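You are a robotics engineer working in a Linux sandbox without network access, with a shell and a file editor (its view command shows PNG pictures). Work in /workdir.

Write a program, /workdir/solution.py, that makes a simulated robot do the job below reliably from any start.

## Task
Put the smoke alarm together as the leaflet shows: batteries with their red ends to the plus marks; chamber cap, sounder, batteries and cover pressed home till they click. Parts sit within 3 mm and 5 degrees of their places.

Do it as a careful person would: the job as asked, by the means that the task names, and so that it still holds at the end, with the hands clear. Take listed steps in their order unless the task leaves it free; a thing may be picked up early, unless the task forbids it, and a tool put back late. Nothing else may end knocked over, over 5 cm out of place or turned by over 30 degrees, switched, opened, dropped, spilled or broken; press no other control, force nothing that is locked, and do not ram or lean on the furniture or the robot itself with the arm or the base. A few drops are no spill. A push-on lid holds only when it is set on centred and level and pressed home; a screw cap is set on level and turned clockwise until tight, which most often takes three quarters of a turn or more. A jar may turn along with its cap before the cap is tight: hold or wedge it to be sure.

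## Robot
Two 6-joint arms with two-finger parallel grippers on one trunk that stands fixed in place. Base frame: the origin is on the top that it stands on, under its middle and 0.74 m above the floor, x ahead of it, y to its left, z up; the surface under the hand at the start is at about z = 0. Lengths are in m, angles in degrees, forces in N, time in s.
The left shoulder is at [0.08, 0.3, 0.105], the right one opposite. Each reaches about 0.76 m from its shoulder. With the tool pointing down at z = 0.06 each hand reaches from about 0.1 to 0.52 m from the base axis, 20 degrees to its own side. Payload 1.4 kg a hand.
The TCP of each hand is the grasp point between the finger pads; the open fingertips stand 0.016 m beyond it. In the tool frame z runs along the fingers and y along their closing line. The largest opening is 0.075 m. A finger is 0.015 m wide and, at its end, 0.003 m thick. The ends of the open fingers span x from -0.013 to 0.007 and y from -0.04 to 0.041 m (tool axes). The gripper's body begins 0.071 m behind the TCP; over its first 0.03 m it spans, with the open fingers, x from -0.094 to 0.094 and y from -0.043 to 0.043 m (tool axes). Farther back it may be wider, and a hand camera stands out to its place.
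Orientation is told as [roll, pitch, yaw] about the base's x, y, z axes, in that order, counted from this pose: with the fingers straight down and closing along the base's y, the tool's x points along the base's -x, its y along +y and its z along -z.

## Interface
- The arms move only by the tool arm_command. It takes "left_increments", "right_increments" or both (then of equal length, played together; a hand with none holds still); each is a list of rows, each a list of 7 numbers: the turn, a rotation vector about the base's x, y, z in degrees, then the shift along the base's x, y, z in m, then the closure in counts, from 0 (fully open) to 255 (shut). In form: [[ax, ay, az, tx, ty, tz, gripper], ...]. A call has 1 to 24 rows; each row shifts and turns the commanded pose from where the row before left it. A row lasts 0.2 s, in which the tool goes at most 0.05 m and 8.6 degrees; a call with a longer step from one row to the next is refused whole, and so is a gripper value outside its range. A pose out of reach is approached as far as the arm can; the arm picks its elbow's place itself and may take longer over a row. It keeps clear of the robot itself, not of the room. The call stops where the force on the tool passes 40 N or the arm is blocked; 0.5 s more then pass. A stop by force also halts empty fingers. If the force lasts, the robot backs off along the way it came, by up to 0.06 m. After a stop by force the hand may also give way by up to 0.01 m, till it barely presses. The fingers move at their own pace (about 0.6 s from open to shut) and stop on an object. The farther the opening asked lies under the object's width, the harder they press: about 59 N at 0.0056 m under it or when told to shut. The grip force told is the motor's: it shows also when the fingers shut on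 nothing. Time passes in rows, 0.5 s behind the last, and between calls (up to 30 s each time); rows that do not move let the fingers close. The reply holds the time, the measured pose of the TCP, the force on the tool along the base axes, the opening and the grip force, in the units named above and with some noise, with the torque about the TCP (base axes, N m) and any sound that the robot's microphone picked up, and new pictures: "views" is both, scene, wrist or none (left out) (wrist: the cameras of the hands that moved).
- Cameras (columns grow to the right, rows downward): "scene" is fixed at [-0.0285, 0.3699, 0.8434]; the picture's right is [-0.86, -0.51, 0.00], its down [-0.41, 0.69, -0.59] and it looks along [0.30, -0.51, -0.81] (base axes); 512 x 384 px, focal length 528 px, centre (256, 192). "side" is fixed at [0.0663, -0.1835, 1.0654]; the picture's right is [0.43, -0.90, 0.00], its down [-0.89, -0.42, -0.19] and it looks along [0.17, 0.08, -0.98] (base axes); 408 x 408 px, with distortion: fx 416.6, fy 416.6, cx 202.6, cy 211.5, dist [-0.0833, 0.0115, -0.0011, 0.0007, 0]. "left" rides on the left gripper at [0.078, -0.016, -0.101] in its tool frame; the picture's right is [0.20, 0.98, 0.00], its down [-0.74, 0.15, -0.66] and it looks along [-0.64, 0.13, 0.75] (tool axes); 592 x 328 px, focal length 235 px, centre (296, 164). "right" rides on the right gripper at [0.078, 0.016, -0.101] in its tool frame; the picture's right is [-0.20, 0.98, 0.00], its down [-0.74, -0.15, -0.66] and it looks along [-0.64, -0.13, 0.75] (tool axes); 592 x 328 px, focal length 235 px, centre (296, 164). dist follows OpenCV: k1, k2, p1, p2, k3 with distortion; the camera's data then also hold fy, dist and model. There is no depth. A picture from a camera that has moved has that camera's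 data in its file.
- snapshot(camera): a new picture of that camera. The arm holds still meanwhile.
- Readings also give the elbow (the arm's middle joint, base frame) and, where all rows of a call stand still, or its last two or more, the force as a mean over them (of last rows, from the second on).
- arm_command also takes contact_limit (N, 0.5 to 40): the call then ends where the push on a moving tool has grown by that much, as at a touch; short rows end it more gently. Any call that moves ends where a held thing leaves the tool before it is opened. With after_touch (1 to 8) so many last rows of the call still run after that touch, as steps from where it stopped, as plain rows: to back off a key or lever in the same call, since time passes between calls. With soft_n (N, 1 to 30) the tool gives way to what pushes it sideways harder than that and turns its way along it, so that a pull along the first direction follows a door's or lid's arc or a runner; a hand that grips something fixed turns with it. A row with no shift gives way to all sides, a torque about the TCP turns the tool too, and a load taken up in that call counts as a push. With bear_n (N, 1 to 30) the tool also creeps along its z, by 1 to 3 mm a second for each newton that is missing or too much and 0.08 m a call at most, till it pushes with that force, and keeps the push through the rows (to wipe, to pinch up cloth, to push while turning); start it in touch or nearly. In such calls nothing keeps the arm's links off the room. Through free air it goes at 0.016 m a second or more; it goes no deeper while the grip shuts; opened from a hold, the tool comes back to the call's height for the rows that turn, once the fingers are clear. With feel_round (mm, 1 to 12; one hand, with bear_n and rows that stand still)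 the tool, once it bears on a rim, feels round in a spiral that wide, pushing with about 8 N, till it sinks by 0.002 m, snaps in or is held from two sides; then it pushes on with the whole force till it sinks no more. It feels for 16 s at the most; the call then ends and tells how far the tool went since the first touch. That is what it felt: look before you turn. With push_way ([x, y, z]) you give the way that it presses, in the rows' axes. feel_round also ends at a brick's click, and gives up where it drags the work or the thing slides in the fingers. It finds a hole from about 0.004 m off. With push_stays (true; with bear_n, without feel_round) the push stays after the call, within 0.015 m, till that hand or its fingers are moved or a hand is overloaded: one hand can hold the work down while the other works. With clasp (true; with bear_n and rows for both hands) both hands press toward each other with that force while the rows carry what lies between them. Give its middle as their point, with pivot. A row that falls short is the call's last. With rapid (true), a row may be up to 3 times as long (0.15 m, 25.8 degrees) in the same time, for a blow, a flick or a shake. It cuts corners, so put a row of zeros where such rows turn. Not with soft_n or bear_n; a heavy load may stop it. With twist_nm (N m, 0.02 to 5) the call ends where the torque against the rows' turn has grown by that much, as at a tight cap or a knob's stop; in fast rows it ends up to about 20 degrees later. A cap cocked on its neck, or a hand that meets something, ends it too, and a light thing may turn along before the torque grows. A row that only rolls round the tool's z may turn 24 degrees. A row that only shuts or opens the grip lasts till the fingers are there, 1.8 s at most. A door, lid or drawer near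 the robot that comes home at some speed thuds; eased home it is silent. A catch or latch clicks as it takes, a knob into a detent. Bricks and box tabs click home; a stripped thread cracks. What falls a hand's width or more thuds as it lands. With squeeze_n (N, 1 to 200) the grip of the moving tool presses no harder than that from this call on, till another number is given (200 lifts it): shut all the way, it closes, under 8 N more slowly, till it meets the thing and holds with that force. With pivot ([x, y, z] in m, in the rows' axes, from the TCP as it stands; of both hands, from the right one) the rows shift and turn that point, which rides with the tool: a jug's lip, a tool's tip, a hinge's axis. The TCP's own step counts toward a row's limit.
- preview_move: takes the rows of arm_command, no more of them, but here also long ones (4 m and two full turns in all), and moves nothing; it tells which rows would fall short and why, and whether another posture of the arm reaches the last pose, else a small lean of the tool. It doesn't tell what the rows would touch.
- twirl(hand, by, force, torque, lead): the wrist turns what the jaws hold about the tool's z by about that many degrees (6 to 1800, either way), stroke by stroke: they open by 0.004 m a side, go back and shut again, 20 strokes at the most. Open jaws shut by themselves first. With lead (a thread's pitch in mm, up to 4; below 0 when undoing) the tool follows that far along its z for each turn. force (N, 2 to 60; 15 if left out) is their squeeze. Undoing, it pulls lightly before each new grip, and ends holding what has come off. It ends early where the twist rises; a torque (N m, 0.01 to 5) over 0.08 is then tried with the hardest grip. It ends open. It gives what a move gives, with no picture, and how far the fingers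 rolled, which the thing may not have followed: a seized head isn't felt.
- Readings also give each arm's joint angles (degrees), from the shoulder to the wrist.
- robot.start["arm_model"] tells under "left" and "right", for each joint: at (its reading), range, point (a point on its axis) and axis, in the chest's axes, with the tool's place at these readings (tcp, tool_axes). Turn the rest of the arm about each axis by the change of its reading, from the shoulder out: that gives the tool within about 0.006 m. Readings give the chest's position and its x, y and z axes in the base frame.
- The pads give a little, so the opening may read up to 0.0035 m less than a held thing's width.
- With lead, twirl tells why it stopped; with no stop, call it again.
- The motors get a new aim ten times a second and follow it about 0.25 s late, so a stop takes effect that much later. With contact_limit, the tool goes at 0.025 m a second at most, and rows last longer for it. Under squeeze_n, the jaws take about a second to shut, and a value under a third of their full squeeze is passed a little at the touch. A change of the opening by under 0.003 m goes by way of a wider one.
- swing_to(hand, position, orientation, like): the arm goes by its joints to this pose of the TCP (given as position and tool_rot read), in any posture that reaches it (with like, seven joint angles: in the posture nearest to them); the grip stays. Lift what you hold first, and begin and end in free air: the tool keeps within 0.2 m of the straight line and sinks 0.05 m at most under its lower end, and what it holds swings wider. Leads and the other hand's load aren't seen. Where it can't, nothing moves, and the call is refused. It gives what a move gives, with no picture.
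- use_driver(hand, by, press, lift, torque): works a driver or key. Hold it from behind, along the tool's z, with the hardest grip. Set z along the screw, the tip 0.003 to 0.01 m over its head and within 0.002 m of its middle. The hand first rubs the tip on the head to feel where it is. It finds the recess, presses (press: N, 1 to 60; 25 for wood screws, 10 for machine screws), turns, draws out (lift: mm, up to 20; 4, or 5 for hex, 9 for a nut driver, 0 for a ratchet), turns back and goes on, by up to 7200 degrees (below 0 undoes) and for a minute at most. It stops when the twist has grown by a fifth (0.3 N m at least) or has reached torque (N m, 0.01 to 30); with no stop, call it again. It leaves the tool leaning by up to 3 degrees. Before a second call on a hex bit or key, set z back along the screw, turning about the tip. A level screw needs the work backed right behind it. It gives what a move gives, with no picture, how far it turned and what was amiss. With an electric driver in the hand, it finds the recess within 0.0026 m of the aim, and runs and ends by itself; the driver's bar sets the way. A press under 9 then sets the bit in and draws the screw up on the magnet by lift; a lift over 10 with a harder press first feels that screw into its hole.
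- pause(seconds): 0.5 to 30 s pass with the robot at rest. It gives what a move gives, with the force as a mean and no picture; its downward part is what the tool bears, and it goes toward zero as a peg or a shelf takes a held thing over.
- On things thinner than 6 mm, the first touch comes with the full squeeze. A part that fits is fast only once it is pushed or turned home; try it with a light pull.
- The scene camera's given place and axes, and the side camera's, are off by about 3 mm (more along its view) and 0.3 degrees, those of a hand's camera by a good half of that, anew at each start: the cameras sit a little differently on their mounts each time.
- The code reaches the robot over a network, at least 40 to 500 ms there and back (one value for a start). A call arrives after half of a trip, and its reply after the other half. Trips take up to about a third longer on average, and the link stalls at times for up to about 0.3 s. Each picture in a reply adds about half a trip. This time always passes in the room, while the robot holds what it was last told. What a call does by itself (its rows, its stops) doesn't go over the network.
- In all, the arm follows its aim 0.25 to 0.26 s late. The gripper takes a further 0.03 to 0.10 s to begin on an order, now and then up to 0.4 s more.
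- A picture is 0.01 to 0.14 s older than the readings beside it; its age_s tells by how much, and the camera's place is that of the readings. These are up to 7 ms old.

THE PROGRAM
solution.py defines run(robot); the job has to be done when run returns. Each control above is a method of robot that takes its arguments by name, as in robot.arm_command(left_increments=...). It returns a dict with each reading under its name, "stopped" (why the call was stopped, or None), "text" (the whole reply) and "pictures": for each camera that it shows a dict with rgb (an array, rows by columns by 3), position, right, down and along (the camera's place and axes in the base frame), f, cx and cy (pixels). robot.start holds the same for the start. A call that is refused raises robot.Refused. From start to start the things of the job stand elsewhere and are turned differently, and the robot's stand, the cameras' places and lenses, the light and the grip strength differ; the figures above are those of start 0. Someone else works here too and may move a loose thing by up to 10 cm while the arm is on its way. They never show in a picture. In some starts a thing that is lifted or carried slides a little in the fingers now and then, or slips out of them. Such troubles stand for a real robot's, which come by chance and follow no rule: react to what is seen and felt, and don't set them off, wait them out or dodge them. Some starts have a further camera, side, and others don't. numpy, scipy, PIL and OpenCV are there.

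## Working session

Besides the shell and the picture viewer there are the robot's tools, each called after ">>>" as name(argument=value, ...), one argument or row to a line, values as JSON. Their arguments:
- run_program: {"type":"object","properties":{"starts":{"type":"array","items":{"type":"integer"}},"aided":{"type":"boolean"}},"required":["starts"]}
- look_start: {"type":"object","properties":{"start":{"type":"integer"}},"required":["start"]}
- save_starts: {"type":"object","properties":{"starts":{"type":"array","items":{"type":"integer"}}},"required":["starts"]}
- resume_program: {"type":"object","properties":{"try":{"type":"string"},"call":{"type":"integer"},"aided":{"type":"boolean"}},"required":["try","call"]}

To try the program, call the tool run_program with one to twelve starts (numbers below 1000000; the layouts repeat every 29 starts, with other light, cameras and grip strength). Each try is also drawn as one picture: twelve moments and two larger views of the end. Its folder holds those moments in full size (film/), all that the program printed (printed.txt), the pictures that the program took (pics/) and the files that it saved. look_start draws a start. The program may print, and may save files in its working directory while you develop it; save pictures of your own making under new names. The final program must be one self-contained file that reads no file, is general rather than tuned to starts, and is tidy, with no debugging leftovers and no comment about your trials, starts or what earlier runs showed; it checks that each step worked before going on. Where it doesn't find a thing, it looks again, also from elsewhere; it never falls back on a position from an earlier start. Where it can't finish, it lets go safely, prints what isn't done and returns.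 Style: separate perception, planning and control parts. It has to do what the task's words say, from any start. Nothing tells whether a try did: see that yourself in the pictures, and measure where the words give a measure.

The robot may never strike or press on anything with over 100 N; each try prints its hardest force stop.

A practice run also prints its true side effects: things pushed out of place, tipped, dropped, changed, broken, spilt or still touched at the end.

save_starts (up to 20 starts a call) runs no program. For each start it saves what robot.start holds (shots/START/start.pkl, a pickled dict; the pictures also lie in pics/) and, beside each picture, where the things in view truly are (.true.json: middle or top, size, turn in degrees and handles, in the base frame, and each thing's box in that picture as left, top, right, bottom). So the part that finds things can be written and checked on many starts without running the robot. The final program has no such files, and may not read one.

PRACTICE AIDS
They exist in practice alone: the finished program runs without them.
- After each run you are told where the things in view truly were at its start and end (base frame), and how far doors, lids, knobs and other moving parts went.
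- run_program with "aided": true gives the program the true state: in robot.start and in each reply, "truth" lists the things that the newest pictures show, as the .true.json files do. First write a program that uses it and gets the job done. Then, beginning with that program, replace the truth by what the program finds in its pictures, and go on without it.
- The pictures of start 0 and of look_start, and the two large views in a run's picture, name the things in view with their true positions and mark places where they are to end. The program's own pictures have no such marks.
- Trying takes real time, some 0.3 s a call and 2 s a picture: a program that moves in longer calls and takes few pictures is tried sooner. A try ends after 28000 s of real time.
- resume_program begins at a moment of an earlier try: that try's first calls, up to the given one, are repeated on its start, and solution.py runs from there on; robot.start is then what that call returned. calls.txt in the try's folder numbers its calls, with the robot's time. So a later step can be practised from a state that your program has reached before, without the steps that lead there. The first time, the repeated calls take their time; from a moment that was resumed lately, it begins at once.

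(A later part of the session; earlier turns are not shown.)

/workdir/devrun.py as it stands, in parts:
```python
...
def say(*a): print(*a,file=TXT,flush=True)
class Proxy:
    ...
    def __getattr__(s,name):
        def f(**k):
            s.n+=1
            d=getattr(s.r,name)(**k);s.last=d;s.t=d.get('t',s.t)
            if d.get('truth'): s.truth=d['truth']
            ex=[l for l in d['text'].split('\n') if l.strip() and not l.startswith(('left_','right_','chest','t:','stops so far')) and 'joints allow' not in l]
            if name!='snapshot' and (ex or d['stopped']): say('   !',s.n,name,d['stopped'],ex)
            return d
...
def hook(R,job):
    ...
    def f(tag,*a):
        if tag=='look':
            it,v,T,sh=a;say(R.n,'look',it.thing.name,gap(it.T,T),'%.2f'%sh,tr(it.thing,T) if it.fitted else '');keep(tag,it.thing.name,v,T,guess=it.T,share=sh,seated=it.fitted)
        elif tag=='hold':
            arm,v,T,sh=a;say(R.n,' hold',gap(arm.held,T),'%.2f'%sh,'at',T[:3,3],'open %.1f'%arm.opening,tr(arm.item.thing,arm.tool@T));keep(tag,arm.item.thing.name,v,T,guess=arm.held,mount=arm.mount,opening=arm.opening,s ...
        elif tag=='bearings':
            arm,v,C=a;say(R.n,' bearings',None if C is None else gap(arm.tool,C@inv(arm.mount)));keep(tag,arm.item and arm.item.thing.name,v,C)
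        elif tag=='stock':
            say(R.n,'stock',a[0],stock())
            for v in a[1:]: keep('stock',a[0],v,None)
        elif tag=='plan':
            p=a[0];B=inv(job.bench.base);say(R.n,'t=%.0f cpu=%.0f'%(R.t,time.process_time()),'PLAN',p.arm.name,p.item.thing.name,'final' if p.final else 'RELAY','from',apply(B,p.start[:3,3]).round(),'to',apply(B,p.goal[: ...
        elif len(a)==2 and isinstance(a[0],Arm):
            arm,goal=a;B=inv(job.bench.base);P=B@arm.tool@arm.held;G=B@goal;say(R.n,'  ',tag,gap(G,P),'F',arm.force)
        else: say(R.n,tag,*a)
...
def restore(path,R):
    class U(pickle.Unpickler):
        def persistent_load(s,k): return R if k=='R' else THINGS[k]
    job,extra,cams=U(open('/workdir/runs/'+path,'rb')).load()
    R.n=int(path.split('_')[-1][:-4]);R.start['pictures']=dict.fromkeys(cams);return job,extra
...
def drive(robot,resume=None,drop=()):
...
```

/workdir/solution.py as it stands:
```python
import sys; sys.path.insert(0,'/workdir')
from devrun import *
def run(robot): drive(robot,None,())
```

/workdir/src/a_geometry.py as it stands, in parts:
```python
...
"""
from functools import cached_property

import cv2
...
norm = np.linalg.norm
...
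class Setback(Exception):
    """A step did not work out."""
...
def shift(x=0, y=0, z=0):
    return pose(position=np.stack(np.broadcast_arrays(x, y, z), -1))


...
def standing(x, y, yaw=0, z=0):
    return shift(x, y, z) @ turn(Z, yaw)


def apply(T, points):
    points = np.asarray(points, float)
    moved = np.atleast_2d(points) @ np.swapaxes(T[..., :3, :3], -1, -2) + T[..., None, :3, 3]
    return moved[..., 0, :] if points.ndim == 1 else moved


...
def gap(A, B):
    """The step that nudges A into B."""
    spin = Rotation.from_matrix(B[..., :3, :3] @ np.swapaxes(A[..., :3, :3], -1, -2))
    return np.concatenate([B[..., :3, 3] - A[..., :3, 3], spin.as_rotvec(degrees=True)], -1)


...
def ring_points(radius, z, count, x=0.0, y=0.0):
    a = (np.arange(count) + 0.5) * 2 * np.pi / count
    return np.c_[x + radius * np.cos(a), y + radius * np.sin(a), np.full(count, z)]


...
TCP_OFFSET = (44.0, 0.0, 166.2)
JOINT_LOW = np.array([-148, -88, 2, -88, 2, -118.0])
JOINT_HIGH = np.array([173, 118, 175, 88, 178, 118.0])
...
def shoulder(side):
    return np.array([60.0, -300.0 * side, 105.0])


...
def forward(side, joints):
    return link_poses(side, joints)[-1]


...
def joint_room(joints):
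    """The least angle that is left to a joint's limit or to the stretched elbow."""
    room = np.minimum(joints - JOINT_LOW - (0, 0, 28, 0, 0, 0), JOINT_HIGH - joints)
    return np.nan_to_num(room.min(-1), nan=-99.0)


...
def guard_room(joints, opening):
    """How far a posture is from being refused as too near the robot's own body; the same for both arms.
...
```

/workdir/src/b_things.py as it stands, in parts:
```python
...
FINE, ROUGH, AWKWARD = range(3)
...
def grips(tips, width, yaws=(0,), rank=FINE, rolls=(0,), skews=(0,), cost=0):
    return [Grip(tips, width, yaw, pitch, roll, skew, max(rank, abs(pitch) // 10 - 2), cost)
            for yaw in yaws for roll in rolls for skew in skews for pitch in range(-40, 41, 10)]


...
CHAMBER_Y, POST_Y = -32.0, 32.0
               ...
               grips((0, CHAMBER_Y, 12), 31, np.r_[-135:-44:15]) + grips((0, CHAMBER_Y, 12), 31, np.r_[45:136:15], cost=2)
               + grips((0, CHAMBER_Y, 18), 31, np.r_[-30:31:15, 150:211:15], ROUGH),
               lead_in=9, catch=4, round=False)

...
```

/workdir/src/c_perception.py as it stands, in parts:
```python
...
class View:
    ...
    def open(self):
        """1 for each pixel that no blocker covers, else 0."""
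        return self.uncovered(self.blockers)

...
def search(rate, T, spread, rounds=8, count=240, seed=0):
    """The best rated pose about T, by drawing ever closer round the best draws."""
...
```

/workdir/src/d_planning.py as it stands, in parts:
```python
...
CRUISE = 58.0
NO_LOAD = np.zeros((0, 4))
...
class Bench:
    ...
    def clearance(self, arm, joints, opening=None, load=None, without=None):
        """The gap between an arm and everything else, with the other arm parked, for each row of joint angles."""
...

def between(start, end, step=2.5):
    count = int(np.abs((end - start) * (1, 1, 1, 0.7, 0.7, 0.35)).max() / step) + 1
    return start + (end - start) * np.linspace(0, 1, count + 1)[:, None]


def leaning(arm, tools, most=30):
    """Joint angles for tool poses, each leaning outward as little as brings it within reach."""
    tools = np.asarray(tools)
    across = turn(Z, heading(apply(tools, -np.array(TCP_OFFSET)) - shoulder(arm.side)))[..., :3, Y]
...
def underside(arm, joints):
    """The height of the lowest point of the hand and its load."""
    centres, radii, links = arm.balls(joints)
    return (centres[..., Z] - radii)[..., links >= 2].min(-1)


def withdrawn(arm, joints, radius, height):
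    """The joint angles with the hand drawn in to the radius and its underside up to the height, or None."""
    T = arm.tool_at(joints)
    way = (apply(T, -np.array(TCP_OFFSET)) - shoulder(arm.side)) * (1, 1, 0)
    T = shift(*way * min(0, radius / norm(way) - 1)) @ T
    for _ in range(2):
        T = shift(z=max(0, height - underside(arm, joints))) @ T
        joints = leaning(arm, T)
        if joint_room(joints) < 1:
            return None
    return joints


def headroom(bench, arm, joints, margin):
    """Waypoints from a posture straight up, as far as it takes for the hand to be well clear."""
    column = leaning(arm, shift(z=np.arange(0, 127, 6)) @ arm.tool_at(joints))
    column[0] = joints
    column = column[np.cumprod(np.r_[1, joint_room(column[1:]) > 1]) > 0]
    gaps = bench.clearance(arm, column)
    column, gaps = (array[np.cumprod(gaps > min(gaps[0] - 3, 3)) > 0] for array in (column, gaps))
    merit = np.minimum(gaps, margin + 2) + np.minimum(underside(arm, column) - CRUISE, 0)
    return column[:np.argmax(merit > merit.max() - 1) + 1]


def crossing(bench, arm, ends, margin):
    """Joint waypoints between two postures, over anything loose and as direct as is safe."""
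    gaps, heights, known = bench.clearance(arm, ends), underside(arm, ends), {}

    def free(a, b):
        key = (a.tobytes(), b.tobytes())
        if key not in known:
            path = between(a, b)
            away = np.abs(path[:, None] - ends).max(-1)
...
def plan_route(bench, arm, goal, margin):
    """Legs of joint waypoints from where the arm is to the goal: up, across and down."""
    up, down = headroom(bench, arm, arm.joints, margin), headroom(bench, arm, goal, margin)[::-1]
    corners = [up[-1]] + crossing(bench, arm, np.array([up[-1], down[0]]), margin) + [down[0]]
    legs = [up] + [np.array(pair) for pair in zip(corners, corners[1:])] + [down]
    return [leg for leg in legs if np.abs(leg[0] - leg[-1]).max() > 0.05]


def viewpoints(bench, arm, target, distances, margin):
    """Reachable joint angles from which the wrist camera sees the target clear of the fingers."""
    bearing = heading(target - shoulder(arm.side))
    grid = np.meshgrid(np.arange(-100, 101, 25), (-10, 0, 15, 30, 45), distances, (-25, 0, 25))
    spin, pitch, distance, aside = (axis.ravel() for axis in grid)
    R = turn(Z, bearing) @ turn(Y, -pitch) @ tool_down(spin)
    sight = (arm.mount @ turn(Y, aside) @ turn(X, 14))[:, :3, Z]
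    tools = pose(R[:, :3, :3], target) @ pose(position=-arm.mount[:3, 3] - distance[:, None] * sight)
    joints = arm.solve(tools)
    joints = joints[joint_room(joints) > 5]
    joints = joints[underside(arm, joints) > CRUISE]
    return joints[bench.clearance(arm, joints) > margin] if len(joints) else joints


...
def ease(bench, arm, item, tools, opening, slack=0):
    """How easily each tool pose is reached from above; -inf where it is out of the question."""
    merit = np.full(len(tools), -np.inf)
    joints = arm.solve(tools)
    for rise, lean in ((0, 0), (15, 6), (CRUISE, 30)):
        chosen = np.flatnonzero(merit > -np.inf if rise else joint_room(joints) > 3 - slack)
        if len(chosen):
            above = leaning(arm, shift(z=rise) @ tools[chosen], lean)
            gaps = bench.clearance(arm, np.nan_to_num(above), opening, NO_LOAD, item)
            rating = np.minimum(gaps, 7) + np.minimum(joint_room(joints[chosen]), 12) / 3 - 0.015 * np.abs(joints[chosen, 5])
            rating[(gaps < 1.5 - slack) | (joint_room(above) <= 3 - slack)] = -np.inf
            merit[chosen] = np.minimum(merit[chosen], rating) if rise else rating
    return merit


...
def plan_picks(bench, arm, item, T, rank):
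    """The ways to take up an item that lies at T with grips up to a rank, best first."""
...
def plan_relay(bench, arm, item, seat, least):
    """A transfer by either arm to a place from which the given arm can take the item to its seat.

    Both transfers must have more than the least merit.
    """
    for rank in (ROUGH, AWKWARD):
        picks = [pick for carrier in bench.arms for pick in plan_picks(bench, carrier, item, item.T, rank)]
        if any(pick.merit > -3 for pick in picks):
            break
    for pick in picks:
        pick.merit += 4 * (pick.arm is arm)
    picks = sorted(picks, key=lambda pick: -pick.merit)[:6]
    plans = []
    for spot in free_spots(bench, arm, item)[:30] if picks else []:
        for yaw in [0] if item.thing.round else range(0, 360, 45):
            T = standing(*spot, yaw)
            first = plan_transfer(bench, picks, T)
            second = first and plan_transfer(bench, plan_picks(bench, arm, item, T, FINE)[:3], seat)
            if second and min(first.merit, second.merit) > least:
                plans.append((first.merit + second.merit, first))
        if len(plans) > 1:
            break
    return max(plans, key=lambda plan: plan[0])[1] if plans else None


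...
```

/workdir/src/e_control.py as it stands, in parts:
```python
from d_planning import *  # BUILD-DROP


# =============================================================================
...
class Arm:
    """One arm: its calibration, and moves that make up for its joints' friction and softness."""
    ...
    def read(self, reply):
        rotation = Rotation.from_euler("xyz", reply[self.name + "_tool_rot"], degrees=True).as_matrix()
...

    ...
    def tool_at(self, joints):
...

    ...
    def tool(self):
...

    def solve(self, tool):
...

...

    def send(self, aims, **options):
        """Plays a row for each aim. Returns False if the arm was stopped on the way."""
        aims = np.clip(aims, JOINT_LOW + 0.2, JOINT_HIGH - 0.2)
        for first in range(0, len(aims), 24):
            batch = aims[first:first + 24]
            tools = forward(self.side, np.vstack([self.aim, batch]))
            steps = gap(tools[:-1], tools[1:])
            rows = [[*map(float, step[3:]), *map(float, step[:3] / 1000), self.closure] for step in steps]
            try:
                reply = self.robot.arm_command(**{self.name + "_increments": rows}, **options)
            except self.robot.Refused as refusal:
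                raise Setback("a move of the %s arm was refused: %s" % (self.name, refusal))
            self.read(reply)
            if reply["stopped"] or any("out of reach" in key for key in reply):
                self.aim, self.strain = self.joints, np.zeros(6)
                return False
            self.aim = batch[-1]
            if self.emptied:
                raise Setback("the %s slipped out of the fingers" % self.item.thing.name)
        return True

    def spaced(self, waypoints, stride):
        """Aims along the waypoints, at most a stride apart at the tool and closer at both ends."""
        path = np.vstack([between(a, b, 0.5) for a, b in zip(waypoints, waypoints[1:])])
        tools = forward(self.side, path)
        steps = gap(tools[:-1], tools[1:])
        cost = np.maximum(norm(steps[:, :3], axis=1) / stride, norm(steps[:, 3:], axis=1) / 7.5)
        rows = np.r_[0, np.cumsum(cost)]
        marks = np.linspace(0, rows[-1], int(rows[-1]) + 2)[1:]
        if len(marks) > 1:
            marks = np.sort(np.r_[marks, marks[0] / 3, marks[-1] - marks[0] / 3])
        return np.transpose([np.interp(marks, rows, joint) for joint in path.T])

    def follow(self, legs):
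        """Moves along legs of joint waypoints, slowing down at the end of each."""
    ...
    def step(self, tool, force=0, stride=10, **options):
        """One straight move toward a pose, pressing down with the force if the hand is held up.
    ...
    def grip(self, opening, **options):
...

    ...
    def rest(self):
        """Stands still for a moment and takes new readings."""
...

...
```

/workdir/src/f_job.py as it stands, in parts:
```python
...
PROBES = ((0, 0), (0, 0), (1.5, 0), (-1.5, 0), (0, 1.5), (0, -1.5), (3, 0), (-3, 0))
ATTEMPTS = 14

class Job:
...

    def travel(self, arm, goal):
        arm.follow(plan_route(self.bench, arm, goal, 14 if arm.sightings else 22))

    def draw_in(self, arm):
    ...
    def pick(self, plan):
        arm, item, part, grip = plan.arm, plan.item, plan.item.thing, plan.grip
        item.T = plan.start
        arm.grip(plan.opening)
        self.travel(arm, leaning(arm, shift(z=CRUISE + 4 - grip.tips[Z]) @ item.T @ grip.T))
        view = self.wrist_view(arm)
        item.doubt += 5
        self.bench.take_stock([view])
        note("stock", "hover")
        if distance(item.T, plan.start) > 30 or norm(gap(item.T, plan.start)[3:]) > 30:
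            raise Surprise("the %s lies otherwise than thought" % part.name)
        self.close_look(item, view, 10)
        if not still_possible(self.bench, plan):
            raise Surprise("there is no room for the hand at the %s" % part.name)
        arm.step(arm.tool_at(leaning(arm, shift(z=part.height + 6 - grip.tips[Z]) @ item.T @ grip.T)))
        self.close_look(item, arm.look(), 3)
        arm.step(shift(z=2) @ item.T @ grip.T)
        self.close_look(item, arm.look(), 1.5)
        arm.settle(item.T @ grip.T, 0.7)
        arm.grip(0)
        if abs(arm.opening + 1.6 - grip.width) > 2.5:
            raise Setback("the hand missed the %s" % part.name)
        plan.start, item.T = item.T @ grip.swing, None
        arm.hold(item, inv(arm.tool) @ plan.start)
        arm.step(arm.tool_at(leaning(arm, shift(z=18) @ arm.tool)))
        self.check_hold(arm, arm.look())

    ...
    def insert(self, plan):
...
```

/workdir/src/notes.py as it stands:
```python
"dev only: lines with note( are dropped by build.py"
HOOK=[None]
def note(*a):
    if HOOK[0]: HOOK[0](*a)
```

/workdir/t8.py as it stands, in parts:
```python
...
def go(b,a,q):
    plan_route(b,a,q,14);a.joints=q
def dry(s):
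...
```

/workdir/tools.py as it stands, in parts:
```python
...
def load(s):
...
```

```bash
cd /workdir
cat runs/023_start12/solution.py; ls runs/023_start12 runs/020_start12; head -c 1500 runs/020_start12/printed.txt; cat runs/020_start12/solution.py; ls p*.py
```

```text
import sys; sys.path.insert(0,'/workdir')
from devrun import *
def run(robot):
    job=Job(robot)
    for a in job.bench.arms: job.draw_in(a)
    rng=np.random.default_rng(1);out=[]
    a=job.bench.arms[1]
    for opening,N in ((25,260),(55,160)):
        a.grip(opening);n=0
        while n<N:
            b=rng.choice((-45,0,45,80));z=rng.choice((18,18,18,40,75));yaw=rng.uniform(0,360);pitch=rng.uniform(-32,32)
            Ts=shift(60,-300,z)@turn(Z,b)@shift(np.arange(192,57,-8))@tool_down(yaw,pitch);q=inverse(1,Ts)
            ok=np.cumprod(joint_room(q)>1)>0
            if ok.sum()<9 or (guard_room(q[ok],opening)>-6)[q[ok,2]>146].sum()<1: continue
            n+=1;q=q[ok]
            Q=np.vstack([np.linspace(a.aim,q[0],8),q[1:]]);P=forward(a.side,Q);S=gap(P[:-1],P[1:])
            try: r=robot.preview_move(**{a.name+'_increments':[[*map(float,s[3:]),*map(float,s[:3]/1000),a.closure] for s in S]})['text']
            except robot.Refused as e: r='REF '+str(e)
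            out.append((a.side,Q,r,opening,b,z,yaw,pitch))
    pickle.dump(out,open('probe.pkl','wb'))
runs/020_start12:
calls.txt
dev.txt
film
film.png
pics
printed.txt
solution.py

runs/023_start12:
calls.txt
dev.txt
film
film.png
pics
printed.txt
probe.pkl
solution.py
46 -175 60 90 [ 94.74 -21.71 136.92  64.79  90.     4.74] 0.6587786674499512 {'stopped': None, 'text': "right hand would fall short: row 1 (row 1: the arm would meet the robot's body; short by 0.137 m and 55.0 degrees; no clear posture reaches the last pose from here; it does with the tool turned by [0.0, -15.0, 0.0] degrees about the base axes)", 'right hand would fall short': "row 1 (row 1: the arm would meet the robot's body; short by 0.137 m and 55.0 degrees; no clear posture reaches the last pose from here; it does with the tool turned by [0.0, -15.0, 0.0] degrees about the base axes)"}
46 -175 18 90 [ 94.74 -18.35 144.82  53.53  90.     4.74] 1.1249699592590332 {'stopped': None, 'text': "right hand would fall short: row 1 (row 1: the arm would meet the robot's body; short by 0.167 m and 61.0 degrees; no clear posture reaches the last pose from here; it does with the tool turned by [0.0, -30.0, 0.0] degrees about the base axes)", 'right hand would fall short': "row 1 (row 1: the arm would meet the robot's body; short by 0.167 m and 61.0 degrees; no clear posture reaches the last pose from here; it does with the tool turned by [0.0, -30.0, 0.0] degrees about the base axes)"}
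46 -175 18 0 [ 76.5  -30.05 151.18  58.86  90.    76.5 ] 0.42041015625 {'stopped': None, 'text': "right hand would fall short: row 1 (row 1: the arm would meet the robot's body; short by 0.132 m and 0.0 degrees; no clear posture reaches the last pose from here)", 'right hand would fall short': "row 1 import sys; sys.path.insert(0,'/workdir')
from devrun import *
def run(robot):
    job=Job(robot)
    for a in job.bench.arms: job.draw_in(a)
    a=job.bench.arms[1]
    T0=forward(a.side,a.aim)
    for x,y,z,yaw in ((46,-175,60,90),(46,-175,18,90),(46,-175,18,0),(46,-175,18,180),(100,-5,18,45),(60,-100,18,90),(60,-100,200,90)):
        T=shift(x,y,z)@tool_down(yaw);s=gap(T0,T)
        t=time.time();r=robot.preview_move(right_increments=[[*map(float,s[3:]),*map(float,s[:3]/1000),0]])
        print(x,y,z,yaw,inverse(1,T),time.time()-t,{k:v for k,v in r.items() if k!='pictures'})
p0.py
p1.py
p2.py
p3.py
p4.py
p5.py
pb.py
```

```bash
cd /workdir; cat p5.py; cat pb.py | head -40; python3 - <<'E'
import pickle,collections,re
o=pickle.load(open('/workdir/runs/023_start12/probe.pkl','rb'))
print(len(o))
for x in o[:12]: print(len(x[1]),x[2][:400])
E
```

```text
from dv import *
import re
D=pickle.load(open('runs/023_start12/probe.pkl','rb'))
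B=[];F=[]
for side,Q,r,o,b,z,yaw,pitch in D:
    if r.startswith('every'): F.append(guard_room(Q[-1],o));continue
    m=re.search(r"\(row (\d+): (.*?);",r);k=int(m[1])
    F.append(guard_room(Q[k-1],o));B.append((guard_room(Q[k],o),'body' in m[2],o,b,z,yaw,pitch,*Q[k]))
B=np.array(B);print(len(B),np.percentile(B[:,0],[50,90,95,99]),np.percentile(F,[1,5,25,50]));np.set_printoptions(precision=0);print(B[np.argsort(-B[:,0])][:20])
from dv import *
LOGS=[l for s in (4,10,15,1) for l in pickle.load(open(f'runs/012_start{s}/log.pkl','rb')) if not(s==1 and l['name']=='insect screen')]
def groups(name,tags=('hover','low','at','touch','pre','gripped','lifted')):
    G=[];last=None
    for l in LOGS:
        if l['name']!=name: continue
        if l['tag']=='hover': seq=[];G.append(seq)
        seq.append(l)
    out=[]
    for seq in G:
        T=[l for l in seq if l['tag'] in('pre','at','low')][-1]['T']
        for l in seq:
            if l['tag']=='gripped': H=inv(l['tool'])@T
            if l['tag'] not in tags: continue
            v=View(l['pic'],l['tool']@l['mount'],placed(hand_solids(l['opening']),l['tool']))
            T0=l['tool']@H if l['tag']=='lifted' else T
            held=l['tag']=='lifted'
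            out.append(dict(views=[v],T0=T0,T=T0,spread=np.array([6,6,6,2 if held else .4,2 if held else .4,3]),l=l))
    return out
def init(G,th):
    for g in G: g['T'],g['share']=fit(g['views'],th,g['T0'],g['spread'],(12,9,6,4,3) if g['l']['tag']=='hover' else (6,4,3))
def report(G):
    print('touch tip z',[round(apply(inv(g['T'])@g['l']['tool'],(3,0,16))[2],1) for g in G if g['l']['tag']=='touch'],' shares',np.array([g['share'] for g in G]).mean().round(2))
    print('held y',[round((inv(g['l']['tool'])@g['T'])[1,3],1) for g in G if g['l']['tag'] in('lifted',)])
    for t in('hover','low','at','gripped'): print(t,'dz',np.array([g['T'][2,3]-g['T0'][2,3] for g in G if g['l']['tag']==t]).round(1),end=' ')
    print()
def show(G,th,n=6,tags=('low','lifted'),s=4):
    return [overlay(g['views'][0],[(th,g['T'])],s,'auto',10) for g in G if g['l']['tag'] in tags][:n]
420
24 right hand would fall short: row 17, 18, 19, 20, 21, 22, 23 (row 17: the arm would meet the robot's body; short by 0.009 m and 0.0 degrees; no clear posture reaches the last pose from here)
24 right hand would fall short: row 17, 18, 19, 20, 21, 22, 23 (row 17: the arm would meet the robot's body; short by 0.004 m and 0.0 degrees; no clear posture reaches the last pose from here)
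24 right hand would fall short: row 14, 15, 16, 17, 18, 19, 20, 21, 22, 23 (row 14: the arm would meet the robot's body; short by 0.007 m and 0.0 degrees; no clear posture reaches the last pose from here)
24 right hand would fall short: row 12, 13, 14, 15, 16, 17, 18, 19, 20, 21, 22, 23 (row 12: the arm would meet the robot's body; short by 0.004 m and 0.0 degrees; no clear posture reaches the last pose from here)
24 right hand would fall short: row 14, 15, 16, 17, 18, 19, 20, 21, 22, 23 (row 14: the arm would meet the robot's body; short by 0.004 m and 0.0 degrees; no clear posture reaches the last pose from here)
24 right hand would fall short: row 17, 18, 19, 20, 21, 22, 23 (row 17: the arm would meet the robot's body; short by 0.004 m and 0.0 degrees; no clear posture reaches the last pose from here)
24 right hand would fall short: row 17, 18, 19, 20, 21, 22, 23 (row 17: the arm would meet the robot's body; short by 0.004 m and 0.0 degrees; no clear posture reaches the last pose from here)
24 right hand would fall short: row 15, 16, 17, 18, 19, 20, 21, 22, 23 (row 15: the arm would meet the robot's body; short by 0.01 m and 0.0 degrees; no clear posture reaches the last pose from here)
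24 right hand would fall short: row 10, 11, 12, 13, 14, 15, 16, 17, 18, 19, 20, 21, 22, 23 (row 10: the arm would meet the robot's body; short by 0.008 m and 0.0 degrees; no clear posture reaches the last pose from here)
24 right hand would fall short: row 19, 20, 21, 22, 23 (row 19: the arm would meet the robot's body; short by 0.005 m and 0.0 degrees; no clear posture reaches the last pose from here; it does with the tool turned by [-3.0, 28.0, 9.0] degrees about the base axes)
24 right hand would fall short: row 12, 13, 14, 15, 16, 17, 18, 19, 20, 21, 22, 23 (row 12: the arm would meet the robot's body; short by 0.004 m and 0.0 degrees; no clear posture reaches the last pose from here)
24 right hand would fall short: row 19, 20, 21, 22, 23 (row 19: the arm would meet the robot's body; short by 0.005 m and 0.0 degrees; no clear posture reaches the last pose from here)
```

```bash
cd /workdir; python3 - <<'E'
def sub(path,a,b,cnt=1):
    s=open(path).read(); assert s.count(a)>=1,(path,a); open(path,'w').write(s.replace(a,b,cnt))
A='src/a_geometry.py';D='src/d_planning.py';E='src/e_control.py';F='src/f_job.py'
sub(A,"from functools import cached_property\n","import re\nfrom functools import cached_property\n")
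sub(D,'''def withdrawn(arm, joints, radius, height):
    """The joint angles with the hand drawn in to the radius and its underside up to the height, or None."""
    T = arm.tool_at(joints)
    way = (apply(T, -np.array(TCP_OFFSET)) - shoulder(arm.side)) * (1, 1, 0)
    T = shift(*way * min(0, radius / norm(way) - 1)) @ T
''','''def withdrawn(arm, joints, radii, height):
    """The joint angles with the hand brought between two radii and its underside up to the height, or None."""
    T = arm.tool_at(joints)
    way = (apply(T, -np.array(TCP_OFFSET)) - shoulder(arm.side)) * (1, 1, 0)
    T = shift(*way * (np.clip(norm(way), *radii) / norm(way) - 1)) @ T
''')
s=open(D).read()
i=s.index('def crossing(');j=s.index('def viewpoints(')
s=s[:i]+'''def crossings(bench, arm, ends, margin):
    """Sets of joint waypoints between two postures that lead over anything loose, the most direct first."""
    gaps, heights, known = bench.clearance(arm, ends), underside(arm, ends), {}

    def free(a, b):
        key = (a.tobytes(), b.tobytes())
        if key not in known:
            path = between(a, b)
            away = np.abs(path[:, None] - ends).max(-1)
            known[key] = ((underside(arm, path) >= np.minimum(CRUISE - 2, (heights - 2 + away).min(-1))).all()
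                          and (bench.clearance(arm, path) >= np.minimum(margin, (gaps - 2 + 0.3 * away).min(-1))).all())
        return known[key]

    def way_out(joints, radii, height):
        via = withdrawn(arm, joints, radii, height)
        for corner in (joints, withdrawn(arm, joints, (0, 999), height), withdrawn(arm, joints, radii, 0)):
            if via is not None and corner is not None and free(joints, corner) and free(corner, via):
                return [corner, via]

    options = [((least, most), height) for least in (0, 170) for most in (999, 380, 320, 260, 210, 170)
               for height in (0, 66, 80, 100, 125, 155)]
    for radii, height in sorted(options, key=lambda option: option[1] + max(0, 400 - option[0][1]) / 3 - option[0][0] / 99):
        out, back = way_out(ends[0], radii, height), way_out(ends[1], radii, height)
        if out and back:
            a, b = out[-1], back[-1]
            for corner in (a, np.r_[a[0], b[1:]], np.r_[b[0], a[1:]]):
                if free(a, corner) and free(corner, b):
                    yield out + [corner] + back[::-1]
    vias = np.random.default_rng(0).uniform((-40, -45, 60, 0, 90, -100), (110, 30, 150, 40, 90, 100), (400, 6))
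    vias[:, 3] += 180 - vias[:, 1] - vias[:, 2] - 10
    vias = vias[joint_room(vias) > 3]
    vias = vias[bench.clearance(arm, vias) > margin]
    firsts, lasts = ([via for via in vias[np.argsort(norm(vias - end, axis=1))[:60]] if free(end, via)][:12] for end in ends)
    for a, b in sorted(((a, b) for a in firsts for b in lasts), key=lambda pair: norm(pair[0] - pair[1])):
        if free(a, b):
            yield [a, b]


def plan_routes(bench, arm, goal, margin):
    """Routes from where the arm is to the goal, each as legs of joint waypoints: up, across and down."""
    lift, down = headroom(bench, arm, arm.joints, margin), headroom(bench, arm, goal, margin)[::-1]
    for up in [lift] + [lift[:1]] * (len(lift) > 1):
        for vias in crossings(bench, arm, np.array([up[-1], down[0]]), margin):
            corners = [up[-1]] + vias + [down[0]]
            legs = [up] + [np.array(pair) for pair in zip(corners, corners[1:])] + [down]
            yield [leg for leg in legs if np.abs(leg[0] - leg[-1]).max() > 0.05]


'''+s[j:]
open(D,'w').write(s)
sub(D,'''def between(start, end, step=2.5):
    count = int(np.abs((end - start) * (1, 1, 1, 0.7, 0.7, 0.35)).max() / step) + 1
    return start + (end - start) * np.linspace(0, 1, count + 1)[:, None]
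''','''def between(start, end, step=2.5):
    count = int(np.abs((end - start) * (1, 1, 1, 0.7, 0.7, 0.35)).max() / step) + 1
    return start + (end - start) * np.linspace(0, 1, count + 1)[:, None]


def through(waypoints):
    return np.vstack([between(a, b, 0.5) for a, b in zip(waypoints, waypoints[1:])])
''')
sub(D,'''            rating = np.minimum(gaps, 7) + np.minimum(joint_room(joints[chosen]), 12) / 3 - 0.015 * np.abs(joints[chosen, 5])
''','''            rating = (np.minimum(gaps, 7) + np.minimum(joint_room(joints[chosen]), 12) / 3 - 0.015 * np.abs(joints[chosen, 5])
                      + np.minimum(guard_room(np.nan_to_num(above), opening) - 16, 0) / 2)
''')
sub(E,'''    def send(self, aims, **options):
        """Plays a row for each aim. Returns False if the arm was stopped on the way."""
        aims = np.clip(aims, JOINT_LOW + 0.2, JOINT_HIGH - 0.2)
        for first in range(0, len(aims), 24):
            batch = aims[first:first + 24]
            tools = forward(self.side, np.vstack([self.aim, batch]))
            steps = gap(tools[:-1], tools[1:])
            rows = [[*map(float, step[3:]), *map(float, step[:3] / 1000), self.closure] for step in steps]
            try:
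                reply = self.robot.arm_command(**{self.name + "_increments": rows}, **options)
            except self.robot.Refused as refusal:
                raise Setback("a move of the %s arm was refused: %s" % (self.name, refusal))
            self.read(reply)
''','''    def call(self, control, aims, **options):
        """Hands one of the robot's controls a row for each aim."""
        tools = forward(self.side, np.vstack([self.aim, aims]))
        rows = [[*map(float, step[3:]), *map(float, step[:3] / 1000), self.closure] for step in gap(tools[:-1], tools[1:])]
        try:
            return control(**{self.name + "_increments": rows}, **options)
        except self.robot.Refused as refusal:
            raise Setback("a move of the %s arm was refused: %s" % (self.name, refusal))

    def first_barred(self, path):
        """The first posture on a path that the robot would not let the arm take, or None."""
        weights = np.abs(np.diff(path, axis=0)).max(1) / np.clip(guard_room(path[1:], self.opening), 10, 60)
        aims = path[1:][np.searchsorted(np.cumsum(weights), np.linspace(0, 0.9999 * weights.sum(), 25)[1:])]
        short = re.search(r"row (\\d+):", self.call(self.robot.preview_move, aims)["text"])
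        note("barred", short and (int(short[1]), aims[int(short[1])], guard_room(aims[int(short[1])], self.opening)))
        return short and aims[int(short[1])]

    def send(self, aims, **options):
        """Plays a row for each aim. Returns False if the arm was stopped on the way."""
        aims = np.clip(aims, JOINT_LOW + 0.2, JOINT_HIGH - 0.2)
        for first in range(0, len(aims), 24):
            batch = aims[first:first + 24]
            reply = self.call(self.robot.arm_command, batch, **options)
            self.read(reply)
''')
sub(E,"path = np.vstack([between(a, b, 0.5) for a, b in zip(waypoints, waypoints[1:])])","path = through(waypoints)")
sub(E,"from d_planning import *  # BUILD-DROP\n","from d_planning import *  # BUILD-DROP\nfrom notes import note  # BUILD-DROP\n")
sub(F,'''    def travel(self, arm, goal):
        arm.follow(plan_route(self.bench, arm, goal, 14 if arm.sightings else 22))
''','''    def travel(self, arm, goal, onward=()):
        """Takes an arm to the goal by the first route that the robot allows, along with the postures that are to follow."""
        barred = []
        for legs in plan_routes(self.bench, arm, goal, 14 if arm.sightings else 22):
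            path = through(np.vstack([arm.aim, *legs, goal, *onward]))
            if all(np.abs(path - posture).max(1).min() > 3 for posture in barred):
                barred.append(arm.first_barred(path))
                if barred[-1] is None:
                    return arm.follow(legs)
                if np.abs(through([goal, goal, *onward]) - barred[-1]).max(1).min() < 1:
                    break
        raise Setback("there is no free way for the %s arm" % arm.name)
''')
sub(F,'''        self.travel(arm, leaning(arm, shift(z=CRUISE + 4 - grip.tips[Z]) @ item.T @ grip.T))
''','''        descent = leaning(arm, shift(z=np.linspace(CRUISE + 4 - grip.tips[Z], -1, 5)) @ item.T @ grip.T)
        self.travel(arm, descent[0], descent[1:])
''')
sub(F,"ATTEMPTS = 14","ATTEMPTS = 24")
sub('devrun.py',"        elif tag=='plan':","        elif tag=='barred':\n            if a[0]: say(R.n,'barred',a[0])\n        elif tag=='plan':")
sub('devrun.py',"if name!='snapshot' and (ex or d['stopped'])","if name!='snapshot' and (ex or d['stopped']) and not d['text'].startswith('every')")
sub('devrun.py',"say('   !',s.n,name,d['stopped'],ex)","say('   !',s.n,name,d.get('stopped'),ex)")
sub('devrun.py',"s.last=d;","")
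sub('t8.py',"plan_route(b,a,q,14);a.joints=q","if next(plan_routes(b,a,q,14),None) is None: raise Setback('no route')\n    a.joints=q")
E
python3 t8.py 23 17 12 19 21
```

```text
23 right 6s boa:8 scr:11 cap:18 sou:19 plu:21 bat:16 bat:18 cov:21
17 right 23s boa:10 scr:17 cap>RELAY-left:22 cap:18 sou:19 plu:20 bat:17 bat>RELAY-right:4 bat:17 cov:17
12 right 7s boa:19 scr:9 cap:18 sou:18 plu:22 bat:17 bat:17 cov:22
19 right 27s boa>RELAY-left:18 boa:21 scr:15 cap:15 sou:19 plu:21 bat>RELAY-right:18 bat:16 bat:17 cov:22
21 right 19s boa>RELAY-left:19 boa:21 scr>RELAY-left:22 scr:18 cap>RELAY-left:22 cap:18 sou:18 plu:21 bat:17 bat>RELAY-right:25 bat:16 cov:21
```

```bash
cd /workdir; sed -i 's/aims\[int(short\[1\])\]/aims[int(short[1]) - 1]/g' src/e_control.py; cp solution.py tmp/dev_solution.py; cat > solution.py <<'E'
import sys; sys.path.insert(0,'/workdir')
from devrun import *
def run(robot):
    a=Arm(robot,'right');a.closure=int(255*(1-55/75))
    print(a.joints,a.opening,guard_room(a.joints,a.opening),a.tool[:3,3],robot.start['text'][-600:])
    a.rest();print(a.joints,a.tool[:3,3])
    for d in [(0,0,0),(0,0,5),(0,0,18),(0,0,45),(5,0,0),(15,0,0),(0,5,0),(0,15,0),(-5,0,0),(-15,0,0),(0,-5,0),(0,-15,0),(0,0,-5),(10,10,18),(10,0,18),(0,10,18),(-10,0,18),(0,-10,18)]:
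        r=robot.preview_move(right_increments=[[0,0,0,*[x/1000 for x in d],a.closure]])['text']
        print(d,'%.1f'%guard_room(a.solve(shift(*d)@a.tool),a.opening),r[:140])
E
```

```text
(no output)
```

>>> resume_program(
  try="025_start23",
  call=19,
  aided=true,
)

```text
start 23: the program ran to its end; ended at 68 s after 19 calls; force stops 0; side effects: none; picture: runs/026_start23/film.png
truly, at the start (base frame, m): circuit board middle [0.064, -0.152, 0.013], turned -73.0 degrees; insect screen middle [0.464, 0.055, 0.005], turned 71.0 degrees; red test plunger middle [0.1, 0.056, 0.022], turned 21.0 degrees; chamber cap middle [0.314, -0.085, 0.006], turned 51.0 degrees; sounder middle [0.301, 0.055, 0.008], turned -112.0 degrees; blue battery middle [0.182, -0.091, 0.007], turned -170.0 degrees; blue battery middle [0.141, -0.52, 0.007], turned -115.0 degrees; alarm cover middle [0.298, -0.62, 0.027], turned -118.0 degrees; leaflet middle [0.585, -0.225, 0.133], turned -82.0 degrees; battery rest middle [0.265, -0.425, 0.006], turned -90.0 degrees
truly, at the end (base frame, m): circuit board middle [0.064, -0.152, 0.013], turned -73.0 degrees; insect screen middle [0.464, 0.055, 0.005], turned 71.0 degrees; red test plunger middle [0.1, 0.056, 0.022], turned 21.0 degrees; chamber cap middle [0.314, -0.085, 0.006], turned 51.0 degrees; sounder middle [0.301, 0.055, 0.008], turned -112.0 degrees; blue battery middle [0.182, -0.091, 0.007], turned -170.0 degrees; blue battery middle [0.141, -0.52, 0.007], turned -115.0 degrees; alarm cover middle [0.298, -0.62, 0.027], turned -118.0 degrees; battery rest middle [0.265, -0.425, 0.006], turned -90.0 degrees
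[ 77.79 -23.72 138.09  64.88  89.29  17.1 ] 54.9 5.036111843960704 [  71.3 -176.8   59.7] ht_position: [0.0713, -0.1768, 0.0597]
right_tool_rot: [0.9, -0.5, 60.7]
right_wrist_force: [1.2, 0.6, 0.4]
right_ft_torque: [-0.02, 0.0, 0.04]
right_opening: 0.0549
right_finger_force: 0.0
right_joint angles: [77.8, -23.7, 0.0, 138.1, 64.9, 89.3, 17.1]
right_elbow: [0.0404, -0.3831, 0.3464]
right hand out of reach, approached as far as the arm can: row 6 (row 6: the arm would meet the robot's body; short by 0.009 m and 0.0 degrees)
right joints allow a turn about the tool's z of: [0.0, -10.0]
chest position: [-0.0, 0.0002, 0.105]
chest axes: [[1.0, 0.0, 0.0], [0.0, 1.0, 0.0], [0.0, 0.0, 1.0]]
[ 77.93 -23.69 138.12  64.83  89.29  17.13] [  71.  -176.7   59.5]
(0, 0, 0) 4.9 every row is in reach
(0, 0, 5) 6.7 every row is in reach
(0, 0, 18) 13.0 right hand would fall short: row 1 (row 1: the arm would meet the robot's body; short by 0.016 m and 0.0 degrees; another posture of the arm
(0, 0, 45) 31.3 right hand would fall short: row 1 (row 1: the arm would meet the robot's body; short by 0.042 m and 0.0 degrees; another posture of the arm
(5, 0, 0) 8.3 every row is in reach
(15, 0, 0) 10.2 every row is in reach
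(0, 5, 0) 8.4 every row is in reach
(0, 15, 0) 16.0 every row is in reach
(-5, 0, 0) 1.7 right hand would fall short: row 1 (row 1: the arm would meet the robot's body; short by 0.005 m and 0.0 degrees; no clear posture reaches t
(-15, 0, 0) -3.6 right hand would fall short: row 1 (row 1: the arm would meet the robot's body; short by 0.015 m and 0.0 degrees; no clear posture reaches t
(0, -5, 0) 1.6 right hand would fall short: row 1 (row 1: the arm would meet the robot's body; short by 0.005 m and 0.0 degrees; no clear posture reaches t
(0, -15, 0) -4.0 right hand would fall short: row 1 (row 1: the arm would meet the robot's body; short by 0.015 m and 0.0 degrees; no clear posture reaches t
(0, 0, -5) 3.5 every row is in reach
(10, 10, 18) 25.1 every row is in reach
(10, 0, 18) 19.2 every row is in reach
(0, 10, 18) 19.4 every row is in reach
(-10, 0, 18) 7.8 right hand would fall short: row 1 (row 1: the arm would meet the robot's body; short by 0.021 m and 0.0 degrees; no clear posture reaches t
(0, -10, 18) 7.6 right hand would fall short: row 1 (row 1: the arm would meet the robot's body; short by 0.021 m and 0.0 degrees; no clear posture reaches t
```

```bash
cd /workdir; cp tmp/dev_solution.py solution.py; python3 - <<'E'
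def sub(path,a,b,cnt=1):
    s=open(path).read(); assert s.count(a)>=1,(path,a); open(path,'w').write(s.replace(a,b,cnt))
B='src/b_things.py';D='src/d_planning.py';E='src/e_control.py';F='src/f_job.py'
sub(D,'''def headroom(bench, arm, joints, margin):
    """Waypoints from a posture straight up, as far as it takes for the hand to be well clear."""
    column = leaning(arm, shift(z=np.arange(0, 127, 6)) @ arm.tool_at(joints))
''','''def drifts(arm, joints):
    """Steps aside that go with a rise: none, or near the robot's body those that lead away from it first."""
    steps = ring_points(9, 0, 8)
    rooms = guard_room(arm.solve(shift(*steps.T) @ arm.tool_at(joints)), arm.opening)
    away = list(steps[np.argsort(-np.nan_to_num(rooms))[:3]])
    return away + [np.zeros(3)] if guard_room(joints, arm.opening) < 10 else [np.zeros(3)] + away


def headroom(bench, arm, joints, margin, drift=(0, 0, 0)):
    """Waypoints from a posture upward, as far as it takes for the hand to be well clear."""
    rises = np.arange(0, 127, 6)
    column = leaning(arm, shift(*np.outer(drift[:2], np.minimum(rises / 18, 1)), rises) @ arm.tool_at(joints))
''')
s=open(D).read()
i=s.index('def plan_routes(');j=s.index('def viewpoints(')
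s=s[:i]+'''def plan_routes(bench, arm, goal, margin, barred):
    """Routes from where the arm is to the goal, each as legs of joint waypoints: up, across and down.

    None leads through a posture that is on the barred list by the time it is drawn.
    """
    def open_way(waypoints):
        return all(np.abs(through(waypoints) - posture).max(1).min() > 0.5 for posture in barred)

    down = headroom(bench, arm, goal, margin)[::-1]
    for drift in drifts(arm, arm.joints):
        up = headroom(bench, arm, arm.joints, margin, drift)
        for vias in crossings(bench, arm, np.array([up[-1], down[0]]), margin):
            corners = [up[-1]] + vias + [down[0]]
            legs = [up] + [np.array(pair) for pair in zip(corners, corners[1:])] + [down]
            if open_way(np.vstack(legs)):
                yield [leg for leg in legs if np.abs(leg[0] - leg[-1]).max() > 0.05]
            if not open_way([arm.aim, *up]):
                break


'''+s[j:]
open(D,'w').write(s)
sub(F,'''        for legs in plan_routes(self.bench, arm, goal, 14 if arm.sightings else 22):
            path = through(np.vstack([arm.aim, *legs, goal, *onward]))
            if all(np.abs(path - posture).max(1).min() > 3 for posture in barred):
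                barred.append(arm.first_barred(path))
                if barred[-1] is None:
                    return arm.follow(legs)
                if np.abs(through([goal, goal, *onward]) - barred[-1]).max(1).min() < 1:
                    break
''','''        for legs in plan_routes(self.bench, arm, goal, 14 if arm.sightings else 22, barred):
            barred.append(arm.first_barred(through(np.vstack([arm.aim, *legs, goal, *onward]))))
            if barred[-1] is None:
                return arm.follow(legs)
            if len(barred) > 30 or np.abs(through([goal, goal, *onward]) - barred[-1]).max(1).min() < 1:
                break
''')
sub(B,"np.r_[-30:31:15, 150:211:15], ROUGH),","np.r_[-30:31:15, 150:211:15], ROUGH)\n               + grips((0, 0, 3), 14, (90,), AWKWARD) + grips((0, POST_Y, 3), 10, np.r_[0:360:30], AWKWARD),")
sub('t8.py',"plan_routes(b,a,q,14)","plan_routes(b,a,q,14,[])")
E
cat > q4.py <<'E'
import os,sys;sys.path.insert(0,"/workdir");os.chdir("/workdir/tmp")
from devrun import *
class R: start={}
job,k=restore('025_start23/state_6.pkl',R)
b=job.bench
it=b.items[0]
it.T=standing(64,-152,17)
for a in b.arms:
  for p in plan_picks(b,a,it,it.T,2)[:25]:
    q=a.solve(p.start@p.grip.T);print(a.name,'%.1f'%p.merit,p.grip.rank,p.grip.tips,p.grip.cost,p.opening,q,'%.1f'%guard_room(q,p.opening),'%.1f'%b.clearance(a,q,p.opening,NO_LOAD,it))
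E
python3 q4.py
```

```text
left 5.6 2 [ 0. 32.  3.] 4.0 34.0 [ 97.1   34.57  83.7   61.73  90.   -95.9 ] 20.9 13.0
left 5.5 2 [ 0. 32.  3.] 4.0 34.0 [ 84.45  33.59  85.28  61.14  90.   101.45] 44.8 13.0
left 2.5 2 [ 0. 32.  3.] 7.0 34.0 [80.16 32.86 89.04 56.85 80.08 97.27] 47.9 12.6
left 2.1 2 [ 0. 32.  3.] 7.0 34.0 [101.38  34.72  86.03  58.96 100.   -91.65] 14.9 12.6
left 0.8 2 [ 0. 32.  3.] 10.0 34.0 [ 90.18  26.99  95.31  38.16  85.65 -12.07] 19.9 12.2
left 0.5 0 [  0. -32.  12.] 8.0 55.0 [ 100.56   39.78   79.43   54.57  109.04 -108.48] 28.4 9.2
left 0.4 2 [ 0. 32.  3.] 10.0 34.0 [ 89.01  29.07  91.72  44.53  76.26 -42.21] 37.5 12.2
left 0.3 2 [ 0. 32.  3.] 10.0 34.0 [ 92.61  29.68  90.68  46.37 105.1   47.84] 24.7 12.2
left -0.1 2 [ 0. 32.  3.] 10.0 34.0 [ 88.35  33.22  84.74  56.53  70.74 -73.72] 47.6 7.4
left -0.4 2 [ 0. 32.  3.] 10.0 34.0 [76.11 33.58 91.78 53.51 70.03 93.31] 51.5 12.2
left -0.7 2 [ 0. 32.  3.] 10.0 34.0 [103.33  52.25  59.66  78.51 107.17 -58.1 ] 39.7 12.2
left -0.9 2 [ 0. 32.  3.] 7.0 34.0 [100.19  45.56  67.74  71.31  98.89 -62.45] 40.7 12.6
left -1.3 1 [  0. -32.  18.] 11.0 55.0 [104.25  49.59  65.57  65.56 119.99 -88.55] 57.0 14.7
left -2.0 2 [ 0. 32.  3.] 7.0 34.0 [ 88.81  35.82  80.44  66.5   99.62 106.04] 42.3 2.6
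left -2.2 2 [  0. -32.  12.] 13.0 55.0 [ 85.52  24.51 104.01  12.8   78.87 -13.56] 33.8 10.8
left -2.3 1 [  0. -32.  12.] 11.0 55.0 [ 86.74  31.21  89.32  30.47  81.95 -14.18] 42.8 5.3
left -2.4 2 [  0. -32.  12.] 13.0 55.0 [ 82.87  26.96  99.54  19.04  68.29 -28.33] 72.3 8.2
left -2.5 2 [ 0. 32.  3.] 13.0 34.0 [ 89.08  19.24 109.22  22.27  83.09 -12.11] 15.3 11.7
left -2.6 2 [ 0. 32.  3.] 13.0 34.0 [ 85.69  23.36 102.33  32.94  68.44 -43.2 ] 33.5 11.7
left -2.6 2 [ 0. 32.  3.] 13.0 34.0 [ 82.14  19.23 111.94  20.92  60.1  -43.26] 30.4 11.2
left -2.7 2 [  0. -32.  18.] 13.0 55.0 [ 80.78  30.8   91.02  30.98  59.47 -44.66] 82.0 12.9
left -3.1 2 [ 0. 32.  3.] 10.0 34.0 [105.35  36.24  87.41  57.21 109.98 -87.5 ] 10.5 12.2
left -3.2 2 [ 0. 32.  3.] 13.0 34.0 [ 83.99  31.76  88.5   53.46  60.6  -77.36] 49.8 11.7
left -3.2 2 [ 0. 32.  3.] 13.0 34.0 [ 79.71  31.72  91.28  51.4   50.33 -81.27] 52.6 11.2
left -3.3 2 [ 0. 32.  3.] 13.0 34.0 [ 97.57  33.66  85.4   57.81 119.85  83.73] 27.6 11.7
right 6.5 2 [ 0. 32.  3.] 4.0 34.0 [ 82.85  -7.28 136.31  50.97  90.    35.85] 36.7 13.0
right 6.1 2 [ 0. 32.  3.] 4.0 34.0 [ 78.37 -11.64 139.84  51.8   90.    61.37] 30.5 13.0
right 5.7 2 [ 0. 32.  3.] 4.0 34.0 [ 76.47 -17.6  144.09  53.51  90.    89.47] 26.9 13.0
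right 5.6 2 [ 0. 32.  3.] 4.0 34.0 [106.97 -17.72 144.17  53.56  90.   -90.03] 24.1 13.0
right 3.5 2 [ 0. 32.  3.] 7.0 34.0 [ 78.53   2.23 130.29  56.03  84.79  31.14] 34.2 12.6
right 3.4 2 [ 0. 32.  3.] 7.0 34.0 [ 88.6  -16.33 142.06  46.75  96.62  41.16] 31.7 12.6
right 3.2 2 [ 0. 32.  3.] 7.0 34.0 [ 71.05  -4.6  136.84  53.67  81.92  53.63] 35.3 12.6
right 2.9 2 [ 0. 32.  3.] 7.0 34.0 [ 87.29 -16.64 142.15  51.08  99.41  70.01] 26.5 12.6
right 2.9 2 [ 0. 32.  3.] 7.0 34.0 [ 96.16 -16.64 142.15  51.18  80.56 -70.57] 26.6 12.6
right 2.8 2 [ 0. 32.  3.] 7.0 34.0 [ 66.34 -14.88 144.98  51.77  80.17  79.18] 23.4 12.6
right 2.8 2 [ 0. 32.  3.] 7.0 34.0 [117.14 -15.1  145.14  51.75  99.84 -79.71] 23.9 12.6
right 2.5 2 [ 0. 32.  3.] 7.0 34.0 [ 87.09 -16.87 142.29  56.35  99.84 100.24] 28.3 12.6
right 2.5 2 [ 0. 32.  3.] 7.0 34.0 [  96.34  -16.87  142.29   56.45   80.17 -100.82] 29.1 12.6
right 2.2 2 [ 0. 32.  3.] 7.0 34.0 [ 94.87 -16.33 142.07  46.82  83.31 -41.69] 13.7 12.6
right 1.8 2 [ 0. 32.  3.] 4.0 34.0 [ 94.88  -5.05 134.35  50.69  90.   -12.12] 5.9 8.9
right 1.4 2 [ 0. 32.  3.] 7.0 34.0 [ 90.61 -16.11 142.02  44.36  92.34  13.41] 11.1 12.6
right 1.0 0 [  0. -32.  12.] 8.0 55.0 [ 80.42   3.16 132.13  64.68  88.83   3.22] 12.1 10.6
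right 0.9 0 [  0. -32.  12.] 5.0 55.0 [ 74.99  -9.14 138.62  60.27  87.76  12.8 ] 7.9 9.6
right 0.6 2 [ 0. 32.  3.] 10.0 34.0 [ 75.3   11.91 124.13  61.73  80.67  26.84] 33.0 12.2
right 0.3 2 [ 0. 32.  3.] 10.0 34.0 [ 65.3    3.77 133.26  56.58  75.21  46.52] 40.7 12.2
right 0.3 2 [ 0. 32.  3.] 10.0 34.0 [ 96.12 -24.39 147.4   43.59 104.99  47.35] 21.2 12.2
right 0.3 2 [ 0. 32.  3.] 10.0 34.0 [ 87.27 -24.3  147.34  43.72  74.87 -47.96] 21.5 12.2
right -0.0 2 [ 0. 32.  3.] 10.0 34.0 [ 57.53  -9.02 144.91  51.03  71.19  69.39] 21.2 12.2
right -0.0 2 [ 0. 32.  3.] 10.0 34.0 [126.01  -9.32 145.14  50.94 108.87 -69.86] 22.1 12.2
right -0.2 2 [ 0. 32.  3.] 10.0 34.0 [ 97.47 -18.78 143.64  51.69 109.71  79.87] 23.6 12.2
```

```bash
cd /workdir; sed -i 's/if any(pick.merit > -3 for pick in picks):/if any(pick.merit > 2 for pick in picks):/' src/d_planning.py; python3 - <<'E'
from tools import *
print([s for s in range(40) if 'side' not in load(s)['pictures']])
E
python3 t8.py 23 17; cat solution.py
```

```text
[]
23 right 5s boa:8 scr:11 cap:18 sou:19 plu:21 bat:16 bat:18 cov:21
17 right 17s boa:10 scr:17 cap>RELAY-left:22 cap:18 sou:19 plu:20 bat:17 bat>RELAY-right:4 bat:17 cov:17
import sys; sys.path.insert(0,'/workdir')
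from devrun import *
def run(robot): drive(robot,None,())
```

```bash
cd /workdir; cat > solution.py <<'E'
import sys,os; sys.path.insert(0,'/workdir')
from devrun import *
def run(robot): drive(robot,None,('side',) if int(os.getcwd().split('start')[-1])>=100 else ())
E
cp solution.py tmp/dev_solution.py
```

```text
(no output)
```

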